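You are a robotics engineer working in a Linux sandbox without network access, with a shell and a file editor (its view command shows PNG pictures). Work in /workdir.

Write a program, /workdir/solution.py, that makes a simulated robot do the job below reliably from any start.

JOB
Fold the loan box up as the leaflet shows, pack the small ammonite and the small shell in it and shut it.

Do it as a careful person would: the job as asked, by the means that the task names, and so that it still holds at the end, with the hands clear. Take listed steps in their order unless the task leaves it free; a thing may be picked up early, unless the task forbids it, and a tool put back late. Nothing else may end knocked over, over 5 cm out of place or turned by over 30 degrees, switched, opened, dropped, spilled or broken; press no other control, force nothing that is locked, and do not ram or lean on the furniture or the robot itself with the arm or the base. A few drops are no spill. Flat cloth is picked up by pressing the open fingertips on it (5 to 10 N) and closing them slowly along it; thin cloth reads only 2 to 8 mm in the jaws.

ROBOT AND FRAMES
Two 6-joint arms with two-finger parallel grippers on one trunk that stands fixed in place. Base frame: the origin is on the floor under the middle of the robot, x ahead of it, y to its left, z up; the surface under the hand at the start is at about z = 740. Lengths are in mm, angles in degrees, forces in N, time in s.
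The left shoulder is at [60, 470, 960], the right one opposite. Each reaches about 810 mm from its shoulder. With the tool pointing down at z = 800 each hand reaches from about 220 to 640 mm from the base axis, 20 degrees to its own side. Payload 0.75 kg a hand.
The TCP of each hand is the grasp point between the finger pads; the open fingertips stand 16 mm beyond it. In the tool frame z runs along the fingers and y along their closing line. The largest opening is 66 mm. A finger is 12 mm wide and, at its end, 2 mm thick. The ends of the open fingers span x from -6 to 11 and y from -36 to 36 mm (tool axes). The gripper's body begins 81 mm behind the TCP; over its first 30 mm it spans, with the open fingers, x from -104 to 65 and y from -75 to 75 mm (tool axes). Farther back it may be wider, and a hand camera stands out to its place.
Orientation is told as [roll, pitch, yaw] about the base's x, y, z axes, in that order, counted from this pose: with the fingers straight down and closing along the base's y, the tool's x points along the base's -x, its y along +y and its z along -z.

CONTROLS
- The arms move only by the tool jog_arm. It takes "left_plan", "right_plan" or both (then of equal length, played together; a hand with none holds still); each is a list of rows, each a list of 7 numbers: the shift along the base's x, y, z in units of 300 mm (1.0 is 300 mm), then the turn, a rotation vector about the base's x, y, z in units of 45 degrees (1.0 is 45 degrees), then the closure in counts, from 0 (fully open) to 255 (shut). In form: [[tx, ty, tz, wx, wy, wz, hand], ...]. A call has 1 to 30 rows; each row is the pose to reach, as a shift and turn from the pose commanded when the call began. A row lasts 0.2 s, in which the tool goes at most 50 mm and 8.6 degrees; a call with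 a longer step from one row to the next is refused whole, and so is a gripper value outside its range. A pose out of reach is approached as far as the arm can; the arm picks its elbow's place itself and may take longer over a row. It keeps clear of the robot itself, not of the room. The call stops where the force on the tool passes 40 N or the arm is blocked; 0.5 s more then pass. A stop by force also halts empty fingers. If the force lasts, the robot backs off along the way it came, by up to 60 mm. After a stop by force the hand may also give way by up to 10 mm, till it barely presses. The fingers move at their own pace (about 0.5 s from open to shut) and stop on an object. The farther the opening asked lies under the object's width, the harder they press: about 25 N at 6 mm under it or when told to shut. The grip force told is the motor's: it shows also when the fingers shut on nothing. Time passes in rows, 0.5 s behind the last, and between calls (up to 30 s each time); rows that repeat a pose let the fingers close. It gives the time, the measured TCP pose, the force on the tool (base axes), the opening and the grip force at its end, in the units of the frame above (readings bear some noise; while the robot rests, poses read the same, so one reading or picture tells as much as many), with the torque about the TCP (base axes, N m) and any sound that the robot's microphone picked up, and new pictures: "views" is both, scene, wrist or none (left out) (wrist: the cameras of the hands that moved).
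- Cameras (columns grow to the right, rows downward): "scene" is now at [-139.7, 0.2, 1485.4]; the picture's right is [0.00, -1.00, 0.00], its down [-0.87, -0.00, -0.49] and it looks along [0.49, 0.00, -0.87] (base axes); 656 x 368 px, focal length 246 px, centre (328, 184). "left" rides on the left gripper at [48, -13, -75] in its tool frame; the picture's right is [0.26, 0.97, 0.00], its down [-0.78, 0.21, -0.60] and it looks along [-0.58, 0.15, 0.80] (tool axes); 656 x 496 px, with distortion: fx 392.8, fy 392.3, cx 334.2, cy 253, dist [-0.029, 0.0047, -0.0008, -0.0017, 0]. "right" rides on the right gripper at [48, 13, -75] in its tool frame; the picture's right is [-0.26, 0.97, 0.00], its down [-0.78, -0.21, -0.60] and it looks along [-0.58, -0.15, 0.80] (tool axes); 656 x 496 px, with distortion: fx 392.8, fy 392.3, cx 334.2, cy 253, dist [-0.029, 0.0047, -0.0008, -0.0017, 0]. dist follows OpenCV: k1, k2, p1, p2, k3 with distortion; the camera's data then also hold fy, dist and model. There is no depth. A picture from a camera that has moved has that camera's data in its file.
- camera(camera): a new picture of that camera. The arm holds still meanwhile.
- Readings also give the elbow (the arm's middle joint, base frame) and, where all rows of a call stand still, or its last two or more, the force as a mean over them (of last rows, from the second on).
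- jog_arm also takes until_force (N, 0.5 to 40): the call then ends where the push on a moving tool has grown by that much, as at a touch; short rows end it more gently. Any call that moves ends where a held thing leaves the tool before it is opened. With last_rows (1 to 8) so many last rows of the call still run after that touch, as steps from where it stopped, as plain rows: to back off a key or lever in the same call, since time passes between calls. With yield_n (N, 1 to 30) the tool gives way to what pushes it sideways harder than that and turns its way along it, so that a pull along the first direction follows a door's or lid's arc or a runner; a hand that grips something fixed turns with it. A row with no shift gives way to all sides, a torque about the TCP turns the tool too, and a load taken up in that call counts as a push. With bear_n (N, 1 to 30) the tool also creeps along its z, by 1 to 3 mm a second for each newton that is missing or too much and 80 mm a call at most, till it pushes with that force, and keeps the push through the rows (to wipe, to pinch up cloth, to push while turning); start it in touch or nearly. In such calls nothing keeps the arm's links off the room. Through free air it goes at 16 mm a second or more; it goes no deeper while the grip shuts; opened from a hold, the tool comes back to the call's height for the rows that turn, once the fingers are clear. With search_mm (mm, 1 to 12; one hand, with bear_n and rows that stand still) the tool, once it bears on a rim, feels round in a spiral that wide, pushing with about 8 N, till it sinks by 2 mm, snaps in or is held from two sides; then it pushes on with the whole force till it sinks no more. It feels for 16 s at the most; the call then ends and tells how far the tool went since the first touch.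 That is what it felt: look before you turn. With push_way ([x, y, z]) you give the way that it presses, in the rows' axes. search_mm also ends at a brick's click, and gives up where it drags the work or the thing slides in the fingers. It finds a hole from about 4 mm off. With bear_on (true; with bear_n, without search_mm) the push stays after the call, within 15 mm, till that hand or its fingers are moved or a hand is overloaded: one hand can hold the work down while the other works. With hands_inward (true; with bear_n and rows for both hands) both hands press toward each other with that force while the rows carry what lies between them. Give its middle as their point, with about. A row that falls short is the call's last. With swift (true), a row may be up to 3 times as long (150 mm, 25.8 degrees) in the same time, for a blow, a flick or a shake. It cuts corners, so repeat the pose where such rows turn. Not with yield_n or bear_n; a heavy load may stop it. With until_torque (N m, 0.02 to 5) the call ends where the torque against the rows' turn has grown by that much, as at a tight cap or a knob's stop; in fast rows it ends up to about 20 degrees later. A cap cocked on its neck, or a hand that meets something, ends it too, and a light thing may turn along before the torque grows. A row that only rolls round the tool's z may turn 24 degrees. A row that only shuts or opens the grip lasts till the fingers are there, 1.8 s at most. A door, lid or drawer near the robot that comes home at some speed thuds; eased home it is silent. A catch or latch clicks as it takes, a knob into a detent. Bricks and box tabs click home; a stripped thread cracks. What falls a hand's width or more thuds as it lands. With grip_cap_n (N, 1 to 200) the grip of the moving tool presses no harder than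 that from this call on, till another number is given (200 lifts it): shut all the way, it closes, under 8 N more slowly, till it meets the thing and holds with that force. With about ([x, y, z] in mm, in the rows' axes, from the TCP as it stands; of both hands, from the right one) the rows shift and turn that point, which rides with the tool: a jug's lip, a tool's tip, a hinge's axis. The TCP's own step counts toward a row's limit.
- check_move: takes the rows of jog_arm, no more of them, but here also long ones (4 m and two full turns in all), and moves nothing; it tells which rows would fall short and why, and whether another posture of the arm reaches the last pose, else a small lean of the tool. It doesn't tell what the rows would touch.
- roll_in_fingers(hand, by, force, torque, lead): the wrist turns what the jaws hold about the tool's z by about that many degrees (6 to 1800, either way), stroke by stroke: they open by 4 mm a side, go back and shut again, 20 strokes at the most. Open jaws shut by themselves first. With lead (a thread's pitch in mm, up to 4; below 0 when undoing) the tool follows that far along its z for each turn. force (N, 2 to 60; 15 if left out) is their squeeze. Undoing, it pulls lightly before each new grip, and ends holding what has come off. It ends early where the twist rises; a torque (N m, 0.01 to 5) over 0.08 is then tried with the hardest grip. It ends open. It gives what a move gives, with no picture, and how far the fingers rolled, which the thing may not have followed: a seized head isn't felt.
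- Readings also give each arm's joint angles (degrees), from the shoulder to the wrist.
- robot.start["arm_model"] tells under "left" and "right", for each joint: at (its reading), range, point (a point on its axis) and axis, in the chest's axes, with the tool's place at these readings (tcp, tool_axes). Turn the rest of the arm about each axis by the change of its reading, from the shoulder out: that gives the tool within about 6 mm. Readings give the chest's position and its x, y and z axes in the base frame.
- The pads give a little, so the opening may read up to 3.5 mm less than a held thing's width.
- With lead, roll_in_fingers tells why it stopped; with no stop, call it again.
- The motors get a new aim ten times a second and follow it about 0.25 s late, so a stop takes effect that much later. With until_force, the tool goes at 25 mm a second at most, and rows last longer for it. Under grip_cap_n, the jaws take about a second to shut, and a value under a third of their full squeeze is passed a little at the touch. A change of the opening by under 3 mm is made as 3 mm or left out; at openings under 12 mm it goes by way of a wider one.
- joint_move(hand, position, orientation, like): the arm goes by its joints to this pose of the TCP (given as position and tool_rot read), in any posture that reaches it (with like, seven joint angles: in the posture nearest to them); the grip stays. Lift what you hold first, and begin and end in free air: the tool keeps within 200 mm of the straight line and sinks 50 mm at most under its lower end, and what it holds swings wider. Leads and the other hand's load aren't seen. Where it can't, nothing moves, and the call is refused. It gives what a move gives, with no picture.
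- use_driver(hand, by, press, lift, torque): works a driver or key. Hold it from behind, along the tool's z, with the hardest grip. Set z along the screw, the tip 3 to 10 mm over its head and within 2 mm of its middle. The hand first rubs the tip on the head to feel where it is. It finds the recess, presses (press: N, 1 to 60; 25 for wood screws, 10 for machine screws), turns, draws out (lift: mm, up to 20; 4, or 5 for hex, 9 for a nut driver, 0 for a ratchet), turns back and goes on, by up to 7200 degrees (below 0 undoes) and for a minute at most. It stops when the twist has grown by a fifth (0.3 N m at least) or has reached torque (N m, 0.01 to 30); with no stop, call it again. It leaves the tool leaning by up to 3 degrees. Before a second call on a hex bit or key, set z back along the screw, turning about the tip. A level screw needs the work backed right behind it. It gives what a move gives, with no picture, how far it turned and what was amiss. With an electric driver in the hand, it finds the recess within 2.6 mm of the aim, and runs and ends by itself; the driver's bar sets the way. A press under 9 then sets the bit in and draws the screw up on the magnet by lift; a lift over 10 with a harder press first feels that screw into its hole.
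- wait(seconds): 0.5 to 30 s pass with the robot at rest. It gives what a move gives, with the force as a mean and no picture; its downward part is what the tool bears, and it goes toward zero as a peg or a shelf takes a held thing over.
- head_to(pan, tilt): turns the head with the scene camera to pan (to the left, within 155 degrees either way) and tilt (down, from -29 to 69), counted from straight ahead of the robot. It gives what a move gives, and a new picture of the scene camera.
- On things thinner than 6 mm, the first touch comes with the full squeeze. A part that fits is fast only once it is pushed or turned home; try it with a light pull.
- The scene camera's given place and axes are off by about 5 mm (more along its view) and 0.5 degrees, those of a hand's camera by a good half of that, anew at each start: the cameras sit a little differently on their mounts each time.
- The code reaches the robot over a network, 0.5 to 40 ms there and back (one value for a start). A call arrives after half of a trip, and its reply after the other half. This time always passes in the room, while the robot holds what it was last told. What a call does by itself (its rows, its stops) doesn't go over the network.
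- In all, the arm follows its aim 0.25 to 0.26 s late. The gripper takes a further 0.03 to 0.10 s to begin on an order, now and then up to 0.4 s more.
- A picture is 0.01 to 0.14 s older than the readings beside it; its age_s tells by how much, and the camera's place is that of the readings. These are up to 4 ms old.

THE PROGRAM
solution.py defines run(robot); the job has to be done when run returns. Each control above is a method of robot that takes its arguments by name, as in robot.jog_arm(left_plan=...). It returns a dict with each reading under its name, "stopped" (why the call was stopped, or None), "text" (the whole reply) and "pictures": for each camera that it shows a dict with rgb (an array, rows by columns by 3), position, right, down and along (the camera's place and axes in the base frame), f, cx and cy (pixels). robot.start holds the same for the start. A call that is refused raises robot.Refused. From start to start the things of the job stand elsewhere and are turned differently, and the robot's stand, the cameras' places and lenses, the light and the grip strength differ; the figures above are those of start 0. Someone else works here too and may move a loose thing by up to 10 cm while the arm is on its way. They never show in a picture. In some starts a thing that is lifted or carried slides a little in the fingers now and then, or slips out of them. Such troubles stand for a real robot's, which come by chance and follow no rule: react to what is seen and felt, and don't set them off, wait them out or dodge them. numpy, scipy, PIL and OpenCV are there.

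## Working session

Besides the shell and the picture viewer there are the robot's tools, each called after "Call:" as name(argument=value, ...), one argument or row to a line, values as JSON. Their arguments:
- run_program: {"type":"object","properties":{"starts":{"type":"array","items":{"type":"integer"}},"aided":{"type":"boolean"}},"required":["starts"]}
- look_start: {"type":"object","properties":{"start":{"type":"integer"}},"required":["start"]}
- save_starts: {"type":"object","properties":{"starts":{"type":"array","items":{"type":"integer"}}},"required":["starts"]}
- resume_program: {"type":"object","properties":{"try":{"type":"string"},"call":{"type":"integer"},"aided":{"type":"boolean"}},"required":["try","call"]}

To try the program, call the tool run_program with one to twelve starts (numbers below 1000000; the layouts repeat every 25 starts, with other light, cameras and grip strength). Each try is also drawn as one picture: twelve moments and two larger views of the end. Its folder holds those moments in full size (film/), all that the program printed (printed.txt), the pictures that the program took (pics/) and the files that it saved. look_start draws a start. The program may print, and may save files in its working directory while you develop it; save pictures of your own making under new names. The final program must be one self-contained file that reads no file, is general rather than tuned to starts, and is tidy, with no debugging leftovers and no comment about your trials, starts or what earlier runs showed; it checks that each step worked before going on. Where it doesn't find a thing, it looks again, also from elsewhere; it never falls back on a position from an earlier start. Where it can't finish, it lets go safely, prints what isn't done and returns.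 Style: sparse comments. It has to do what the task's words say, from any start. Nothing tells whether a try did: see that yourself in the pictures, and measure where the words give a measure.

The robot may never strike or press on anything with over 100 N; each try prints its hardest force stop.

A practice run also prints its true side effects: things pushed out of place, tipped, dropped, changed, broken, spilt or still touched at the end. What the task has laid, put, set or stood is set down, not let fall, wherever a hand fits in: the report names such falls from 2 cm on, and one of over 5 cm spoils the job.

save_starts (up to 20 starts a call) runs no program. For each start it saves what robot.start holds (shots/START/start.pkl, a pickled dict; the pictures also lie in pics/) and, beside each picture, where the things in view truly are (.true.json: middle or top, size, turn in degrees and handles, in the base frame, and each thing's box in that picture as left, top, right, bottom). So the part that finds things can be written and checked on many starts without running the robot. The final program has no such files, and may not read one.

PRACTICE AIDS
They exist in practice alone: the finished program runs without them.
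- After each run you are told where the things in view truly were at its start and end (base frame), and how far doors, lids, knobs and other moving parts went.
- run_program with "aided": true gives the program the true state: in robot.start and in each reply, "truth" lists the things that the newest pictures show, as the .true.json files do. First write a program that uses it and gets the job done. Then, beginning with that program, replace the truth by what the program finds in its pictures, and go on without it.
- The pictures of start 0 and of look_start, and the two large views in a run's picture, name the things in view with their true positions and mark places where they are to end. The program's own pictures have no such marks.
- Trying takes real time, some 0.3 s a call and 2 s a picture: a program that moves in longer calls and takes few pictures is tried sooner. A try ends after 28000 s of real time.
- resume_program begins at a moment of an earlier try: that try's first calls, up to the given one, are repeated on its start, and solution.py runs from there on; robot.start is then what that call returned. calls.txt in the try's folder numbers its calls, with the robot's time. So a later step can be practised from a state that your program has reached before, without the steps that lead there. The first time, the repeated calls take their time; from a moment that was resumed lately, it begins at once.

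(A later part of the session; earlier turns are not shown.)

```bash
cd /workdir && ls . src dev runs | head -120 && wc -l src/*.py && cat src/g_job.py
```

```text
.:
__pycache__
dev
m.png
m2.png
mosaic.png
old
pics
runs
shots
solution.py
src
start0

dev:
ba.py
bacams.pkl
base.py
cal1.pkl
cal8.pkl
calib.py
cat.py
collect.py
dbg.py
exp.py
exp_click.py
exp_lid0.py
exp_lid1.py
exp_lid2.py
exp_lid3.py
exp_roll.py
exp_tuck.py
exp_wings.py
fake.py
geo.py
harness.py
hull.py
kin.py
lib.py
mk.sh
mosaic.py
ops.py
stiff.py
t.py
top.py
truepose.npy

runs:
003_start0
004_start1
004_start8
005_start1
006_start1
007_start1
008_start1
009_start1
010_start1
011_start1
012_start1
013_start1
014_start1
015_start1
016_start1
017_start1
018_start1
019_start1
020_start1
021_start1
022_start1
023_start1
024_start1
025_start1
026_start1
027_start1
028_start1
029_start1
030_start1
031_start1
032_start1
033_start1
034_start1
035_start1
036_start1
037_start1
038_start1
039_start1
040_start1
041_start1
042_start1
043_start1
044_start1
045_start1
046_start1
047_start1
047_start12

src:
a_kin.py
b_box.py
c_vision.py
d_rig.py
e_space.py
f_hands.py
g_job.py
  109 src/a_kin.py
  103 src/b_box.py
  284 src/c_vision.py
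  189 src/d_rig.py
   56 src/e_space.py
  199 src/f_hands.py
  321 src/g_job.py
 1261 total
# ---------------------------------------------------------------- the job

class Crease:
    """A hinge as it lies now; angles count from its parent's plane, in degrees."""

    def __init__(self, world, name, along=0.0, beyond=0.0):
        panel = PANELS[name]
        R, t = world.frames()[panel.parent]
        self.out, self.up = R @ panel.outward, R[:, 2]
        self.axis = np.cross(self.out, self.up)
        self.origin = t + R @ panel.pivot + along * self.axis + beyond * self.out

    def ray(self, angle):
        return self.out * np.cos(rad(angle)) + self.up * np.sin(rad(angle))

    def at(self, r, angle):
        return self.origin + r * self.ray(angle)

    def turned(self, R, angle):
        return rot(self.axis * rad(angle)) @ R


FLAT_SPOTS = [(0, y) for y in (-150, -95, -30, 30, 95, 150, 210, 265)] + [
    (x, y) for x in (-105, 105) for y in (-95, 0, 95)] + [(x, y) for x in (-55, 55) for y in (-145, 150, 220)]
TRAY_SPOTS = [(0, 30), (0, 200)]
FAR_PLACE, NEAR_PLACE = 345, 397
TRAY_Y, LID_Y = 10, 115
SHELF = vec(380, 270, TABLE + FOSSIL_HEIGHT / 2)


class Job(Hands):
    def steps(self):
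        return [("find the box", self.find_box), ("clear a space for folding", self.clear_space),
                ("lay the blank straight", self.lay_straight), ("raise the sides", self.raise_sides),
                ("fold the ears in", self.fold_ears), ("raise the front wall", self.raise_front),
                ("lock the front wall", self.lock_front), ("raise the lid's wings and flap", self.raise_wings),
                ("pack the fossils", self.pack), ("shut the lid", self.shut)]

    def retries(self, count, failure):
        """Numbers the attempts at something, and gives up after the last."""
        yield from range(count)
        raise Trouble(failure)

    @contextmanager
    def attempt(self):
        """After a move that the robot ended early, both hands let go."""
        try:
            yield
        except Stopped:
            self.holder = None
            for hand in HANDS:
                self.withdraw(hand)

    def scene_views(self):
        """Pictures from the head, first straight ahead and then to the sides."""
        self.let_go()
        self.park(*HANDS)
        for pan in (0, 25, -25):
            yield View("scene", self.rig.robot.head_to(pan=pan, tilt=61), self.rig.reply)

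    def find_box(self):
        for _ in self.retries(3, "the blank is not to be seen"):
            for view in self.scene_views():
                self.world.assume_box(15, self.world.find_box(view, self.world.x, 300, np.pi)[1][PLANAR])
                if self.world.update(view):
                    break
            if min(self.calibrate(hand, 7) for hand in HANDS) >= 4:
                return

    def lay_straight(self):
        self.see("right", (0, 40))
        self.arrange(FAR_PLACE, TRAY_Y, FLAT_SPOTS, 30)
        self.park("left")
        for hand in reversed(HANDS):
            self.calibrate(hand, 7)

    # ------------------------------------------------------------ fossils

    def fossils(self, count):
        """Where the fossils on the mat lie, as the head sees them."""
        found = []
        for view in self.scene_views():
            found = max(found, find_fossils(self.world, view)[:count], key=len)
            if len(found) == count:
                break
        return found

    def clear_space(self):
        """Sets the fossils to the left of where the box is folded."""
        for _ in self.retries(8, "the fossils are in the way"):
            fossils = self.fossils(2)
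            if len(fossils) < 2:
                continue
            fossils.sort(key=lambda fossil: fossil[1])
            if fossils[0][1] > SHELF[1] - 28:
                return
            with self.attempt():
                self.set_aside(*fossils)

    def grasps(self, fossil, others):
        """The hands and poses that can take a fossil, the most upright first."""
        for lean in (0, 12, 24, 36, 45):
            for hand in HANDS:
                if hand == "right" and lean < 24:
                    continue
                toward = level(fossil - shoulder(hand))
                for turn in (0, 30, -30, 60, -60, 90, -90):
                    heading = rot(Z * rad(turn)) @ toward
                    R = posture(heading, lean, np.cross(Z, heading))
                    pose = pinching(R, fossil + R[:, 2] * 6, gap=OPEN)
                    if (self.reaches(hand, pose) and PLATFORM.distance(hand_points(pose)) > 12
                            and all(hand_blocks(pose).distance(other[None]) > 34 for other in others)):
                        yield hand, pose

    def pick(self, fossil, others):
        """Takes a fossil after a last look from just above it; gives the hand and the fossil's middle, or None."""
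        for _ in range(3):
            hand, pose = next(self.grasps(fossil, others), (None, None))
            if not hand:
                raise Trouble("a fossil is out of reach")
            self.travel(hand, pose.shifted(-pose.R[:, 2] * 70))
            seen = [f for f in find_fossils(self.world, self.rig.view(hand)) if np.linalg.norm(f - fossil) < 40]
            if not seen:
                return None
            shift, fossil = seen[0] - fossil, seen[0]
            if np.linalg.norm(shift) < 20:
                break
        pose = pose.shifted(shift)
        self.rig.move(hand, pose.shifted(-pose.R[:, 2] * 30))
        self.rig.settle(hand, 2)
        self.rig.push(hand, pose, step=10)
        if self.rig.pose(hand).p[2] < pose.p[2] + 7 and 33 < self.rig.grip(hand, 0, 7, grip_cap_n=15) < 57:
            return hand, fossil
        self.withdraw(hand)
        return None

    def set_down(self, hand, pose):
        width = self.rig.pose(hand).gap
        self.rig.move(hand, pose.shifted(Z * 8), step=15)
        self.rig.settle(hand, 2)
        self.rig.push(hand, pose.shifted(-Z), step=4)
        self.rig.grip(hand, min(OPEN, width + 12), 4, grip_cap_n=200)
        self.rig.move(hand, self.rig.goal[hand].shifted(Z * 70), step=15)

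    def set_aside(self, fossil, other):
        taken = self.pick(fossil, [other])
        if not taken:
            return
        hand, fossil = taken
        held, frames = self.rig.goal[hand], self.world.frames()
        card = [Blocks(PANELS[name].bounds, t, R) for name, (R, t) in frames.items()]
        spots = [vec(x, y, fossil[2]) for x in range(290, 541, 10) for y in range(-100, 281, 10)]
        for spot in sorted(spots, key=lambda spot: np.linalg.norm((spot - SHELF) * (0.1, 1, 0))):
            pose = held.shifted(spot - fossil)
            if (np.linalg.norm(spot - other) > 95 and min(piece.distance(spot[None]) for piece in card) > 45
                    and self.reaches(hand, pose) and PLATFORM.distance(hand_points(pose)) > 12):
                self.rig.move(hand, held.shifted(Z * 30), pose.shifted(Z * 30), step=20)
                self.set_down(hand, pose)
                return
        self.set_down(hand, held)

    # ------------------------------------------------------------ folding with a fingertip

    def edge_posture(self, hand, crease, lean, camera):
        """Fingers that open across a crease, tilted so that only the outer one reaches the table."""
        toward = crease.axis * np.sign(crease.axis @ (crease.origin - shoulder(hand)))
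        return crease.turned(posture(toward, lean, crease.out, camera), -9)

    def pry(self, hand, R, crease, span, force, to=45):
        """Presses a fingertip against the edge of a flat panel and lifts the panel by friction."""
        rig, holder = self.rig, self.holder[0]

        def edge(angle, push=0.0, lift=0.0, sink=0.0, off=0.0):
            point = crease.at(span + off, angle) - Z * sink
            return touching(R, point, lift * crease.ray(angle + 90) - push * crease.ray(angle), OPEN, crease.out)

        self.travel(hand, edge(0, sink=-4, off=8))
        rig.settle(hand)
        rig.play({hand: [edge(0, sink=3, off=6)] * 2 + [edge(0, 4, sink=3)] * 2}, free=False)
        arc = [edge(0, force * k, sink=3) for k in (0.55, 0.85, 1)]
        arc += [edge(angle, force, 4 * min(1, angle / 15), 1) for angle in range(3, to + 1, 3)]
        rig.play({hand: arc, holder: [self.brace(crease.out * force * k) for k in (0.2, 0.4, 0.55)]}, free=False)
        rig.play({hand: [edge(to, force * k, 3) for k in (0.65, 0.3, 0)] + [edge(to - 5, off=13)] * 2,
                  holder: [self.brace(crease.out * force * k) for k in (0.35, 0.15, 0)]}, free=False)

    def sweep(self, hand, R, crease, span, start, to, force, r, tilt=0.0):
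        """Pushes a raised panel over with the outer finger, holds it there and lets it spring back."""
        def ride(angle, force):
            if angle > 60:
                return touching(crease.turned(R, -np.interp(angle, (90, 140), (0, tilt))),
                                crease.at(r, angle) - crease.ray(angle + 90) * CARD / 2, crease.ray(angle + 90) * force,
                                np.interp(angle, (60, 90, 130), (OPEN, 40, 14)), crease.out)
            depth = min(span - r, span * np.sin(rad(angle)) - 3)
            return touching(R, crease.at(span, angle) - crease.ray(80) * depth,
                            crease.ray(155) * force / np.sin(rad(min(90, angle + 25))), OPEN, crease.out)

        def arc(a, b, force):
            return [ride(angle, force) for angle in np.linspace(a, b, int(abs(b - a) / 10) + 2)]

        beside = ride(start, 0).shifted(crease.out * 12)
        if np.linalg.norm(self.rig.goal[hand].p - beside.p) > 110:
            self.travel(hand, beside.shifted(Z * 20))
        self.rig.move(hand, beside, step=10)
        self.rig.push(hand, *arc(start, to, force))
        self.rig.robot.wait(seconds=5)
        self.rig.push(hand, *arc(to, 0.5 * to, 0))
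        self.rig.move(hand, self.rig.goal[hand].shifted(Z * 45 + crease.out * 5))

    def fold(self, name, holding, to, least, force, lean, camera=-1, along=0.0, tilt=0.0):
        """Folds a panel up with the right hand, so far over that it springs back to about `least` degrees or more."""
        panel, world = PANELS[name], self.world
        spot = (0, 0 if panel.parent == "floor" else 185)
        for n in self.retries(6, f"the {name} does not stay up"):
            with self.attempt():
                if not self.holder or n == 0:
                    self.hold("left", *holding)
                    self.see("right", spot, [name])
                crease, angle = Crease(world, name, along), world.angle(name)
                R = self.edge_posture("right", crease, lean, camera)
                if angle < 15:
                    self.pry("right", R, crease, panel.span, 17 + n)
                start = 20 if angle < 15 else angle - 10
                self.sweep("right", R, crease, panel.span, start, to, force, 0.75 * panel.span, tilt)
            world.assume_fold(name, 0.59 * to, 35)
            self.see("right", spot, [name])
            if world.angle(name) > least - 2 * n:
                return
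            if world.angle(name) > 0.45 * to:
                to, force = to + 4, force + 1.5

    def raise_sides(self):
        self.fold("far side", (45, -15, 24, 43), 147, 82, 5, 20)
        self.arrange(NEAR_PLACE, TRAY_Y, TRAY_SPOTS, 20)
        self.fold("near side", (-45, -15, 24, 43), 147, 82, 5, 20)

    # ------------------------------------------------------------ ears

    def turn_ear(self, hand, name):
        """Pinches an ear from above and turns it well past its place."""
        world, rig, side = self.world, self.rig, PANELS[name].parent
        world.assume_fold(side, 86, 5)
        crease, start = Crease(world, name), max(0, world.angle(name))
        R = tool_axes(-crease.axis * np.sign(crease.axis[2]), crease.up)

        def at(angle, gap=0.0):
            return pinching(crease.turned(R, angle), crease.at(36, angle), gap=gap)

        def roll(angle):
            return abs(world.joints(hand, at(angle).p, at(angle).R)[5])

        if roll(75) > np.pi / 2:
            R = R * (-1, -1, 1)
        self.travel(hand, at(start, 40).shifted(Z * 35))
        rig.settle(hand, 1.5)
        rig.move(hand, at(start, 40), step=10)
        if rig.grip(hand, 0, 6, grip_cap_n=16) > 0.8:
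            rig.play({hand: [at(angle) for angle in np.linspace(start, 150, 22)]}, free=False)
            rig.robot.wait(seconds=5)
            rig.play({hand: [at(angle) for angle in np.linspace(150, 88, 10)]}, free=False)
        rig.grip(hand, 26, 3, grip_cap_n=200)
        rig.move(hand, rig.goal[hand].shifted(Z * 50))

    def fold_ears(self):
        self.arrange(FAR_PLACE + 5, TRAY_Y - 5, TRAY_SPOTS, 20)
        for end, hand, y in (("back", "right", -150), ("front", "left", 120)):
            self.let_go()
            for name in (f"far {end} ear", f"near {end} ear"):
                for _ in self.retries(4, f"the {name} does not stay in"):
                    with self.attempt():
                        if not self.holder:
                            self.hold(OTHER[hand], 0, y, 12)
                            self.see(hand)
                        self.turn_ear(hand, name)
                    self.world.assume_fold(name, 86, 30)
                    self.see(hand, check=[name])
                    if self.world.angle(name) > 55:
                        self.world.assume_fold(name, 86, 3)
                        break

    # ------------------------------------------------------------ front wall

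    def raise_front(self):
        world = self.world
        for n in self.retries(5, "the front wall does not stay up"):
            with self.attempt():
                if not self.holder or n == 0:
                    self.hold("right", 0, 40, 22, 45)
                    self.see("left", (0, -60))
                crease = Crease(world, "front")
                R = self.edge_posture("left", crease, 0, -1)
                if world.angle("front") + world.angle("inner") < 8:
                    self.pry("left", R, Crease(world, "front", beyond=52.4), 50.8, 16 + n, 54)
                self.sweep("left", R, crease, 101, 7, 92, 2.5 + 0.5 * n, 86)
            for name, angle, spread in (("front", 41, 18), ("top", 4, 3), ("inner", 16, 8)):
                world.assume_fold(name, angle, spread)
            self.see("left", (0, -90), ["front", "inner"], ["top"])
            if world.angle("front") > 25:
                return

    def lock_front(self):
        pass

    def raise_wings(self):
        pass

    def pack(self):
        pass

    def shut(self):
        pass


def run(robot):
    job = Job(robot)
    steps = job.steps()
    try:
        while steps:
            steps[0][1]()
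            steps.pop(0)
    except (Trouble, robot.Refused) as trouble:
        print(f"Stopped: {trouble}. Not done: " + "; ".join(name for name, _ in steps) + ".")
```

```bash
cd /workdir && cat src/d_rig.py src/e_space.py
```

```text
# ---------------------------------------------------------------- moving

OPEN = 66.0
TIP_Z, TIP_X = 16.2, (-1.5, 8.5)
STIFFNESS = vec(110, 240, 220, 30, 90, 20)  # N m per radian
JOINT_LOW, JOINT_HIGH = rad([-100, -60, 24, -150, 14, -168]), rad([100, 67, 165, 150, 118, 168])
JOINT_PLAY = rad([60, 2.7, 10, 20, 7, 6])


class Stopped(Trouble):
    """The robot ended a move early."""


class Pose:
    """Where a hand is truly to be, with its opening and the force it is to exert."""

    def __init__(self, p, R, gap=OPEN, push=(0, 0, 0)):
        self.p, self.R, self.gap, self.push = vec(*p), R, gap, vec(*push)

    def shifted(self, by=(0, 0, 0), gap=None, push=(0, 0, 0)):
        return Pose(self.p + by, self.R, self.gap if gap is None else gap, push)

    def toward(self, other, share):
        return Pose(self.p + (other.p - self.p) * share, rot(rotvec(other.R @ self.R.T) * share) @ self.R,
                    self.gap + (other.gap - self.gap) * share, self.push + (other.push - self.push) * share)


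class Servo:
    """Learns how far each joint of an arm lags its command by friction and weight, and commands that much more."""

    def __init__(self, hand, reply):
        self.hand = hand
        self.q = inverse(hand, *read_pose(reply, hand))
        self.friction, self.sag, self.trim = rad([0.2, 0.7, 0.48, 0.17, 0.15, 0.35]), rad([0, 0.16, 0.14, 0.7, 0, 0.7]), np.zeros(6)
        self.P = np.diag(np.r_[np.zeros(6), rad([0.08, 0.2, 0.15, 0.08, 0.1, 0.12]), rad([0, 0.04, 0.08, 0.4, 0.3, 0.5]), np.zeros(6)] ** 2)
        self.way = np.zeros(6)
        self.aim = forward(hand, self.q - self.sag * weight_torques(hand, self.q))
        self.P[:6, :6] = np.diag(np.r_[3, 3, 4, rad([0.5, 0.5, 0.5])] ** 2)

    def reset(self, reply):
        self.aim, self.way = read_pose(reply, self.hand), np.zeros(6)
        self.P[:6, :] = self.P[:, :6] = 0
        self.P[:6, :6] = np.diag(np.r_[3, 3, 6, rad([0.7, 0.7, 0.7])] ** 2)

    def commands(self, joints, poses, at):
        """What to command, row by row, to pass through these joint angles."""
        aims = []
        self.sliding = np.zeros(6)
        for q, pose in zip(joints, poses):
            moves = np.abs(q - at) > rad(0.06)
            self.way = np.where(moves, np.sign(q - at), self.way)
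            self.sliding = np.where(moves, np.where(self.sliding * self.way < 0, 0, self.sliding) + q - at, self.sliding)
            at = np.where(moves, q, at)
            load = jacobian(self.hand, q)[:3].T @ pose.push / 1000 / STIFFNESS
            aim = q + self.way * self.friction - self.sag * weight_torques(self.hand, q) + self.trim + load
            aim = np.clip(aim, JOINT_LOW - JOINT_PLAY, JOINT_HIGH + JOINT_PLAY)
            aims.append(Pose(*forward(self.hand, aim), pose.gap))
        return aims

    def rows(self, aims):
        (p, R), self.aim = self.aim, (aims[-1].p, aims[-1].R)
        return [[*((a.p - p) / 300).tolist(), *(deg(rotvec(a.R @ R.T)) / 45).tolist(),
                 float(np.clip(255 * (1 - a.gap / OPEN), 0, 255))] for a in aims]

    def learn(self, q):
        """Takes in where a move through free air ended."""
        p, R = self.aim
        weight, moved = weight_torques(self.hand, q), min(1.0, np.linalg.norm(q - self.q))
        self.trim *= 1 - moved
        fade = np.r_[np.ones(18), np.full(6, 1 - moved)]
        self.P = self.P * fade * fade[:, None] + np.diag(np.r_[np.zeros(18), np.full(6, rad(0.1) ** 2 * (2 * moved + 0.05))])
        commanded = inverse(self.hand, p, R)
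        turn = np.eye(6)
        turn[3:, 3:] = R
        use = np.abs(self.sliding) > rad(0.1)
        H = np.hstack([-np.linalg.pinv(jacobian(self.hand, commanded)) @ turn, np.diag(self.way), -np.diag(weight), np.eye(6)])[use]
        miss = (commanded - q - self.way * self.friction + self.sag * weight - self.trim)[use]
        spread = H @ self.P @ H.T
        noise = rad(0.08) ** 2
        noise = noise + np.maximum(0, miss ** 2 / 4 - np.diag(spread) - noise)
        gain = self.P @ H.T @ np.linalg.inv(spread + np.diag(noise))
        change = gain @ miss
        self.P = self.P - gain @ H @ self.P
        self.aim = p + change[:3], R @ rot(change[3:6])
        self.friction = np.maximum(self.friction + change[6:12], rad(0.03))
        self.sag, self.trim = self.sag + change[12:18], self.trim + change[18:]


class Rig:
    """The robot, moved in true coordinates."""

    def __init__(self, robot):
        self.robot, self.reply, self.clicks = robot, robot.start, 0
        self.world = World(robot.start)
        self.servo = {hand: Servo(hand, robot.start) for hand in HANDS}
        self.goal = {hand: self.pose(hand) for hand in HANDS}

    def pose(self, hand):
        return Pose(*self.world.tool(hand, self.servo[hand].q), self.reply[hand + "_finger_gap"])

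    def play(self, paths, free=True, **options):
        """Plays one pose per row, for one hand or both; `free` tells that the last pose touches nothing."""
        count, aims, rows = max(map(len, paths.values())), {}, {hand: [] for hand in paths}
        for hand, path in paths.items():
            servo, path = self.servo[hand], path + path[-1:] * (count - len(path))
            last, *joints = [self.world.joints(hand, s.p, s.R) for s in (self.goal[hand], *path)]
            aims[hand] = [Pose(*servo.aim, path[0].gap), *servo.commands(joints, path, servo.q if free else last)]
            self.goal[hand] = path[-1]
        for i in range(count):
            n = 1 + int(max(max(np.linalg.norm(a[i + 1].p - a[i].p) / 49, deg(angle_between(a[i + 1].R, a[i].R)) / 8.4)
                            for a in aims.values()))
            for hand, a in aims.items():
                rows[hand] += [a[i].toward(a[i + 1], (k + 1) / n) for k in range(n)]
        count = max(map(len, rows.values()))
        for first in range(0, count, 30):
            plans = {hand + "_plan": self.servo[hand].rows(rows[hand][first:first + 30]) for hand in paths}
            self.reply = self.robot.jog_arm(**plans, **options)
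            self.clicks += self.reply["text"].count("click")
            for hand, servo in self.servo.items():
                q = inverse(hand, *read_pose(self.reply, hand))
                if self.reply["stopped"]:
                    servo.reset(self.reply)
                elif hand in paths and free and first + 30 >= count:
                    servo.learn(q)
                servo.q = q
            if self.reply["stopped"]:
                self.goal = {hand: self.pose(hand) for hand in HANDS}
                raise Stopped(self.reply["stopped"])

    def between(self, hand, a, b, step):
        """Rows along a straight line, turning the tool the way the joints can."""
        qa, qb = self.world.joints(hand, a.p, a.R), self.world.joints(hand, b.p, b.R)
        turns = [forward(hand, qa + (qb - qa) * s)[1] for s in np.linspace(0, 1, 5)]
        turn = sum(np.linalg.norm(rotvec(A @ B.T)) for A, B in zip(turns, turns[1:]))
        n = int(max(1, np.ceil(np.linalg.norm(b.p - a.p) / step), np.ceil(deg(turn) / min(5.5, step / 2)), np.ceil(abs(b.gap - a.gap) / 22)))
        poses = [a.toward(b, (i + 1) / n) for i in range(n)]
        if turn > rad(45):
            for i, pose in enumerate(poses):
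                pose.R = self.world.tool(hand, qa + (qb - qa) * (i + 1) / n)[1]
        return poses

    def path(self, hand, poses, step):
        return [s for a, b in zip([self.goal[hand], *poses], poses) for s in self.between(hand, a, b, step)]

    def move(self, hand, *poses, step=30.0, **options):
        self.play({hand: self.path(hand, poses, step)}, **options)

    def push(self, hand, *poses, step=8.0, **options):
        self.move(hand, *poses, step=step, free=False, **options)

    def grip(self, hand, gap, rows=5, **options):
        """Opens or shuts the fingers on the spot, and tells their opening."""
        goal = self.goal[hand]
        self.play({hand: [goal.shifted(gap=gap, push=goal.push)] * rows}, free=False, **options)
        return self.pose(hand).gap

    def settle(self, hand, within=0.8):
        for _ in range(4):
            if np.linalg.norm(self.pose(hand).p - self.goal[hand].p) < within:
                break
            self.play({hand: [self.goal[hand]]})

    def view(self, name):
        return View(name, self.robot.camera(camera=name), self.reply)


def tip(R, gap=0.0, finger=0):
    """From the TCP to the lowest corner of a fingertip (finger: its sign along the tool's y)."""
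    share = np.clip(0.5 - 3 * R[2, 0], 0, 1)
    return R @ vec(TIP_X[0] + (TIP_X[1] - TIP_X[0]) * share, finger * gap / 2, TIP_Z)


def touching(R, point, push=(0, 0, 0), gap=0.0, outward=None):
    """The pose with the fingertips at a point; with `outward`, only the finger that lies that way."""
    finger = 0 if outward is None else np.sign(R[:, 1] @ outward)
    return Pose(point - tip(R, gap, finger), R, gap, push)


def pinching(R, point, push=(0, 0, 0), gap=0.0):
    """The pose with a point midway between the ends of the fingers."""
    return Pose(point - R @ vec(np.mean(TIP_X), 0, TIP_Z), R, gap, push)


def posture(toward, lean, closing, camera=-1):
    """Tool axes for fingers that point down and lean toward a direction; the camera is behind (-1) or ahead (1)."""
    R = tool_axes(toward * np.sin(rad(lean)) - Z * np.cos(rad(lean)), closing)
    return R if R[:, 0] @ toward * camera > 0 else R * (-1, -1, 1)


# ---------------------------------------------------------------- keeping clear

class Blocks:
    """Boxes, given by opposite corners in one frame."""

    def __init__(self, corners, origin=np.zeros(3), axes=np.eye(3)):
        corners = np.array(corners, float).reshape(-1, 2, 3)
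        self.middle, self.half = corners.mean(1), np.abs(corners[:, 1] - corners[:, 0]) / 2
        self.origin, self.axes = origin, axes

    def distance(self, points):
        beyond = np.abs(((points - self.origin) @ self.axes)[:, None] - self.middle) - self.half
        return (np.linalg.norm(np.maximum(beyond, 0), axis=2) + np.minimum(beyond.max(2), 0)).min()


BODY = [((-36, -78, -102), (28, 78, -71)), ((-112, -25, -135), (0, 25, -96)),
        ((28, -26, -100), (65, 26, -67)), ((-27, -27, -215), (27, 27, -100))]
FINGER = [((-3, 0, 2), (10, 6, 16)), ((-9, 0, -15), (14, 13, 2)), ((-18, 0, -32), (20, 20, -15)),
          ((-27, 0, -71), (27, 27, -32))]


def edge_points(corners, spacing=16):
    points = []
    for low, high in corners:
        lines = [np.linspace(a, b, int((b - a) / spacing) + 2) for a, b in zip(low, high)]
        grid = np.stack(np.meshgrid(*lines), -1).reshape(-1, 3)
        points.append(grid[((grid == low) | (grid == high)).sum(1) >= 2])
    return np.vstack(points)


BODY_POINTS, FINGER_POINTS = edge_points(BODY), edge_points(FINGER)


def hand_points(pose):
    finger = FINGER_POINTS + Y * pose.gap / 2
    return pose.p + np.vstack([BODY_POINTS, finger, finger * (1, -1, 1)]) @ pose.R.T


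def hand_blocks(pose):
    finger = np.array(FINGER) + Y * pose.gap / 2
    return Blocks([*BODY, *finger, *finger * (1, -1, 1)], pose.p, pose.R)


def hands_apart(a, b):
    return min(hand_blocks(a).distance(hand_points(b)), hand_blocks(b).distance(hand_points(a)))


PLATFORM = Blocks([((-300, -560, 0), (190, 560, 833))])


def room_for(pose):
    """How far a hand stays from the robot's platform and from the leaflet that leans back behind the work."""
    points = hand_points(pose)
    return min(PLATFORM.distance(points), (530 + 0.7 * (points[:, 2] - TABLE) - points[:, 0]).min())
```

```bash
cd /workdir && cat src/f_hands.py src/b_box.py
```

```text
# ---------------------------------------------------------------- getting about

OTHER = {"left": "right", "right": "left"}
INWARD = {"left": -Y, "right": Y}
PARKED = {"left": Pose((300, 430, 960), DOWN), "right": Pose((300, -430, 960), DOWN)}
BLANK_MIDDLE = vec(0, 56, 0)


def level(direction):
    return unit(direction * (1, 1, 0))


class Hands:
    """What the two hands do at every step: travel, look, hold the box down and shift it."""

    def __init__(self, robot):
        self.rig = Rig(robot)
        self.world = self.rig.world
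        self.random = np.random.default_rng(0)
        self.holder = None

    def on_box(self, x, y, z=CARD / 2):
        origin, axes = self.world.box()
        return origin + axes @ vec(x, y, z)

    def reaches(self, hand, pose):
        q = self.world.joints(hand, pose.p, pose.R)
        return (JOINT_LOW < q).all() and (q < JOINT_HIGH).all()

    def fits(self, hand, pose):
        return self.reaches(hand, pose) and room_for(pose) > 20 and hands_apart(pose, self.rig.goal[OTHER[hand]]) > 20

    def travel(self, hand, pose):
        """Goes up, across and down to a pose; by way of the arm's own side if the other hand is near."""
        frames = list(self.world.frames().values())
        top = max(TABLE + 55, *((solid @ frames[i][0][2]).max() + frames[i][1][2] for i, solid in SOLIDS))
        a, b = (s.shifted(Z * max(0, top + 45 - s.p[2])) for s in (self.rig.goal[hand], pose))
        other = self.rig.goal[OTHER[hand]]
        for aside in (0, 80, 160):
            c, d = (s.shifted(-INWARD[hand] * aside) for s in (a, b))
            if all(hands_apart(s, other) > 15 for s in self.rig.between(hand, c, d, 40)[:-1]):
                break
        self.rig.move(hand, *((a, c, d, b, pose) if aside else (a, b, pose)), step=40)

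    def park(self, *hands):
        for hand in hands:
            self.travel(hand, PARKED[hand])

    def withdraw(self, hand):
        """Opens the fingers a little and draws them back along their length."""
        goal = self.rig.goal[hand]
        gap = min(OPEN, self.rig.pose(hand).gap + 14)
        self.rig.push(hand, goal.shifted(gap=gap), goal.shifted(gap=gap), goal.shifted(gap=gap),
                      goal.shifted(Z * 15 - goal.R[:, 2] * 35, gap), step=12, grip_cap_n=200)

    def take_in(self, view, hinges=()):
        """Fits the box to a view: near where it should be, else farther off, else with other angles."""
        world = self.world
        known = world.x.copy(), world.P.copy()
        for spread, reach, give in ((5, 30, 2.9), (50, 130, 2.9), (10, 50, 12)):
            world.assume_box(spread)
            for name in HINGES:
                if name not in hinges:
                    world.assume_fold(name, world.angle(name), give if world.angle(name) > 3 else give / 10)
            if world.update(view, reach):
                return True
            world.x, world.P = known[0].copy(), known[1].copy()
        return False

    def see(self, hand, spot=(0, 0), measure=(), check=()):
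        """Looks at a spot of the box, from other sides if need be, till the box and the hinges to measure are found."""
        found = False
        for turn, height in ((0, 190), (50, 190), (-50, 190), (0, 270), (90, 230), (-90, 230)):
            heading = rot(Z * rad(turn)) @ INWARD[hand]
            pose = Pose(self.on_box(*spot) + (Z - 0.8 * heading) * height, posture(heading, 0, np.cross(Z, heading)))
            if not self.fits(hand, pose):
                continue
            self.travel(hand, pose)
            found |= self.take_in(self.rig.view(hand), (*measure, *check))
            if found and all(self.world.doubt(name) < 3 for name in measure):
                return
        if not found and not self.take_in(self.rig.view("scene"), (*measure, *check)):
            raise Trouble("the box is not to be seen")

    def calibrate(self, hand, count):
        """Looks at the flat blank in many postures, from which the arm's and the camera's errors follow."""
        eye, axes = self.world.mount[hand]
        poses, joints = [], []
        for _ in range(4000):
            spot = self.on_box(*self.random.uniform((-40, -100), (40, 200)))
            toward = rot(Z * self.random.uniform(-1.2, 1.2)) @ level(spot - shoulder(hand))
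            R = posture(toward, self.random.uniform(0, 42), np.cross(Z, toward)) @ rot(Z * self.random.uniform(-3, 3))
            sight = unit(R @ (axes[:, 2] - 0.15 * axes[:, 1]))
            pose = Pose(spot - sight * self.random.uniform(190, 330) - R @ eye, R)
            if sight[2] < -0.65 and 840 < pose.p[2] < 1000 and pose.p[0] > 280 and self.fits(hand, pose):
                poses.append(pose)
                joints.append(self.world.joints(hand, pose.p, pose.R))
            if len(poses) == 80:
                break
        joints, chosen = np.array(joints) * (2, 2, 1, 1, 2, 1), [0]
        while len(chosen) < min(count, len(poses)):
            chosen.append(np.linalg.norm(joints[:, None] - joints[chosen], axis=2).min(1).argmax())
        seen = 0
        for i in sorted(chosen, key=lambda i: joints[i, 5]):
            self.travel(hand, poses[i])
            view = self.rig.view(hand)
            seen += self.world.update(view, 60) or self.take_in(view)
        self.park(hand)
        return seen

    def hold(self, hand, x, y, force, lean=40, camera=-1):
        """Presses a spot of the box onto the table."""
        self.let_go()
        pose = touching(posture(INWARD[hand], lean, X, camera), self.on_box(x, y), gap=20)
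        self.make_way(hand, pose)
        self.travel(hand, pose.shifted(Z * 6))
        self.rig.settle(hand, 1.5)
        self.holder = hand, pose.shifted(push=-force * Z)
        self.rig.push(*self.holder, step=3)

    def brace(self, force):
        """The holding hand's row for taking up a push of the working hand."""
        hand, pose = self.holder
        return pose.shifted(push=pose.push + force)

    def let_go(self):
        if self.holder:
            hand, pose = self.holder
            self.holder = None
            self.rig.push(hand, pose.shifted(), pose.shifted(Z * 30))

    def make_way(self, hand, pose):
        """Sends the other hand to its own side if it is near where this one is to go."""
        other = self.rig.goal[OTHER[hand]]
        if min(hands_apart(other, pose.shifted(Z * up)) for up in (0, 80, 160)) < 50:
            self.travel(OTHER[hand], other.shifted(-INWARD[OTHER[hand]] * 150 + Z * 30))

    def arrange(self, x, y, spots, lean):
        """Drags the box till its floor is at (x, y) and its lid points to the right."""
        self.let_go()
        for _ in range(8):
            error = vec(x, y, np.pi) - self.world.x[PLANAR]
            error[2] = wrap(error[2])
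            if abs(error[0]) < 7 and abs(error[1]) < 12 and abs(error[2]) < rad(4):
                return
            self.drag(*self.plan_drag(error, spots, lean))
            self.see("right", (0, 40))
        raise Trouble("the box does not follow the fingers")

    def plan_drag(self, error, spots, lean):
        """Two fingertips' places on the box, for as much of the way as both hands reach."""
        start = self.world.x[PLANAR]
        middles = [vec(*pose[:2], TABLE + CARD) + rot(Z * pose[2]) @ BLANK_MIDDLE for pose in (start, start + error)]

        def carried(spot, share):
            middle = middles[0] + (middles[1] - middles[0]) * share
            return middle + rot(Z * (start[2] + error[2] * share)) @ (vec(*spot, 0) - BLANK_MIDDLE)

        def tracks(hand, share):
            for spot in spots:
                points = np.array([carried(spot, share * s) for s in np.linspace(0, 1, 5)])
                toward = level(points[2] - shoulder(hand) + INWARD[hand] * 400)
                R = posture(toward, lean, np.cross(Z, toward)) @ rot(Z * SIDE[hand] * np.pi / 2)
                poses = [touching(R, point) for point in points]
                if points[:, 0].min() > 265 and all(self.reaches(hand, s) and room_for(s) > 12 for s in poses):
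                    yield points, poses

        def worth(pair):
            (a, _), (b, _) = pair
            stretch = max(np.linalg.norm(p - shoulder(hand), axis=1).max() for p, hand in zip((a, b), HANDS))
            return min(np.linalg.norm(a[0] - b[0]), 200) - 0.5 * stretch

        for share in (1, 0.6, 0.35, 0.2):
            rights = list(tracks("right", share))
            for (_, left), (_, right) in sorted(((a, b) for a in tracks("left", share) for b in rights),
                                                key=worth, reverse=True):
                if min(map(hands_apart, left, right)) > 25 and (left[0].p - right[0].p)[1] > 0:
                    return {"left": left, "right": right}, (*carried((0, 0), share)[:2], start[2] + error[2] * share)
        raise Trouble("the box is out of reach")

    def drag(self, tracks, end):
        rig = self.rig
        for hand, track in tracks.items():
            self.make_way(hand, track[0])
            self.travel(hand, track[0].shifted(Z * 6))
            rig.settle(hand, 2)
        count = 1 + int(max(np.linalg.norm(t[-1].p - t[0].p) for t in tracks.values()) / 28)
        rows = {}
        for hand, track in tracks.items():
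            push = 2 * level(track[-1].p - track[0].p) - 10 * Z
            rows[hand] = [track[0].shifted(Z * 3), track[0], *(track[0].shifted(push=-f * Z) for f in (5, 10, 10)),
                          *(a.toward(b, (k + 1) / count).shifted(push=push)
                            for a, b in zip(track, track[1:]) for k in range(count)),
                          *(track[-1].shifted(push=-f * Z) for f in (10, 5, 0)),
                          *(track[-1].shifted(Z * up) for up in (5, 15, 35))]
        rig.play(rows, free=False)
        self.world.assume_box(8, end)


# ---------------------------------------------------------------- the box
# Box frame: origin in the middle of the floor panel, x to its near side, y to its lid.

CARD = 3.0
HALF_X, HALF_Y, WALL = 81.5, 69.1, 49.1
FRONT_TOP, INNER_TOP, INNER_END = -118.2, -124.9, -172.3
LID_ROOT, LID_END, FLAP_END = 118.1, 246.1, 287.9
EAR_ROOT, WING_ROOT, WING_END = 65.7, 77.1, 118.4


class Panel:
    """A part of the flat blank, made of convex pieces and hinged to its parent at `pivot`."""

    def __init__(self, parent, pivot, outward, *pieces):
        self.parent = parent
        self.pivot = vec(*pivot, 0)
        self.outward = vec(*outward, 0)
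        self.axis = np.cross(self.outward, Z)
        self.solids = [np.array([(*p, z) for z in (-CARD / 2, CARD / 2) for p in piece]) for piece in pieces]
        self.bounds = self.solids[0].min(0), self.solids[0].max(0)
        self.span = ((self.solids[0] - self.pivot) @ self.outward).max()


def box_panels():
    def both(*half):
        return [*half, *((-x, y) for x, y in reversed(half))]

    tabs = [[(s * x, y) for x in (29, 61) for y in (INNER_END + 1, INNER_END - 3)] for s in (1, -1)]
    panels = {
        "floor": Panel(None, (0, 0), (0, 0), both((HALF_X, -HALF_Y), (HALF_X, HALF_Y))),
        "front": Panel("floor", (0, -HALF_Y), (0, -1), both((83.2, -HALF_Y), (83.2, FRONT_TOP))),
        "top": Panel("front", (0, FRONT_TOP), (0, -1), both((79.2, FRONT_TOP), (78.9, INNER_TOP))),
        "inner": Panel("top", (0, INNER_TOP), (0, -1), both((78.9, INNER_TOP), (76.1, INNER_END)), *tabs),
        "back": Panel("floor", (0, HALF_Y), (0, 1), both((81.7, HALF_Y), (81.7, LID_ROOT))),
        "lid": Panel("back", (0, LID_ROOT), (0, 1), both((77.9, LID_ROOT), (77.9, LID_END))),
        "flap": Panel("lid", (0, LID_END), (0, 1), both((72.8, LID_END), (60.8, FLAP_END))),
    }
    side = [(HALF_X, -66.3), (130.9, -66.3), (130.9, 66.3), (HALF_X, 66.3)]
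    wing = [(WING_ROOT, 124.9), (85.4, 126.6), (93.7, 132.2), (102.2, 141.6), (110.6, 154.7),
            (WING_END, 170.3), (WING_END, 224.6), (WING_ROOT, 240.7)]
    for s, name in ((1, "near"), (-1, "far")):
        panels[name + " side"] = Panel("floor", (s * HALF_X, 0), (s, 0), np.multiply(side, (s, 1)))
        for t, end, reach in ((-1, "front", 125.9), (1, "back", 122.7)):
            ear = [(85, EAR_ROOT), (85, reach), (119, reach), (129, reach - 20.2), (129, EAR_ROOT)]
            panels[f"{name} {end} ear"] = Panel(name + " side", (s * 106.7, t * EAR_ROOT), (0, t),
                                                np.multiply(ear, (s, t)))
        panels[name + " wing"] = Panel("lid", (s * WING_ROOT, 182.3), (s, 0), np.multiply(wing, (s, 1)))
    return panels


PANELS = box_panels()
HINGES = [name for name in PANELS if name != "floor"]
SOLIDS = [(i, solid) for i, panel in enumerate(PANELS.values()) for solid in panel.solids]


def panel_frames(angles, origin, axes):
    """For each panel, (R, t) that takes a point of the flat blank to where it is."""
    frames = {"floor": (axes, origin)}
    for name, angle in zip(HINGES, angles):
        panel = PANELS[name]
        R, t = frames[panel.parent]
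        fold = rot(panel.axis * angle)
        frames[name] = (R @ fold, t + R @ (panel.pivot - fold @ panel.pivot))
    return frames


def cast(points, eye):
    """Where the eye's rays through the points meet the table."""
    return eye + (points - eye) * (eye[2] - TABLE) / np.maximum(eye[2] - points[..., 2:], 20)


def shadows(frames, eye):
    """For each convex piece: its panel's number, and its outline as the eye sees it, on the blank and on the table."""
    frames, pieces = list(frames.values()), []
    for i, solid in SOLIDS:
        shadow = cast(solid @ frames[i][0].T + frames[i][1], eye)
        order = cv2.convexHull(shadow[:, :2].astype(np.float32), returnPoints=False)[:, 0]
        pieces.append((i, solid[order], shadow[order]))
    return pieces


def outline(frames, eye):
    """Points where the eye sees the box against the table: their panel, place on the blank, and outward direction."""
    owner, spots, normals, fences = [], [], [], []
    for i, corners, shadow in shadows(frames, eye):
        outward = unit(np.cross(np.roll(shadow, -1, 0) - shadow, Z) + 1e-9)
        fences.append((outward, (outward * shadow).sum(1)))
        for a, b, normal in zip(corners, np.roll(corners, -1, 0), outward):
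            count = int((np.linalg.norm(b - a) - 2) / 3)
            spots += [a + (b - a) * (k + 1) / (count + 1) for k in range(count)]
            owner += [i] * count
            normals += [normal] * count
    owner, spots, normals = map(np.array, (owner, spots, normals))
    beside = cast(place(frames, owner, spots), eye) + normals * vec(0.1, 3, 6)[:, None, None]
    free = np.all([((beside @ outward.T - offsets).max(2) > 0).all(0) for outward, offsets in fences], 0)
    return owner[free], spots[free], normals[free]


def place(frames, owner, spots):
    R, t = map(np.array, zip(*frames.values()))
    return np.einsum("nij,nj->ni", R[owner], spots) + t[owner]
```

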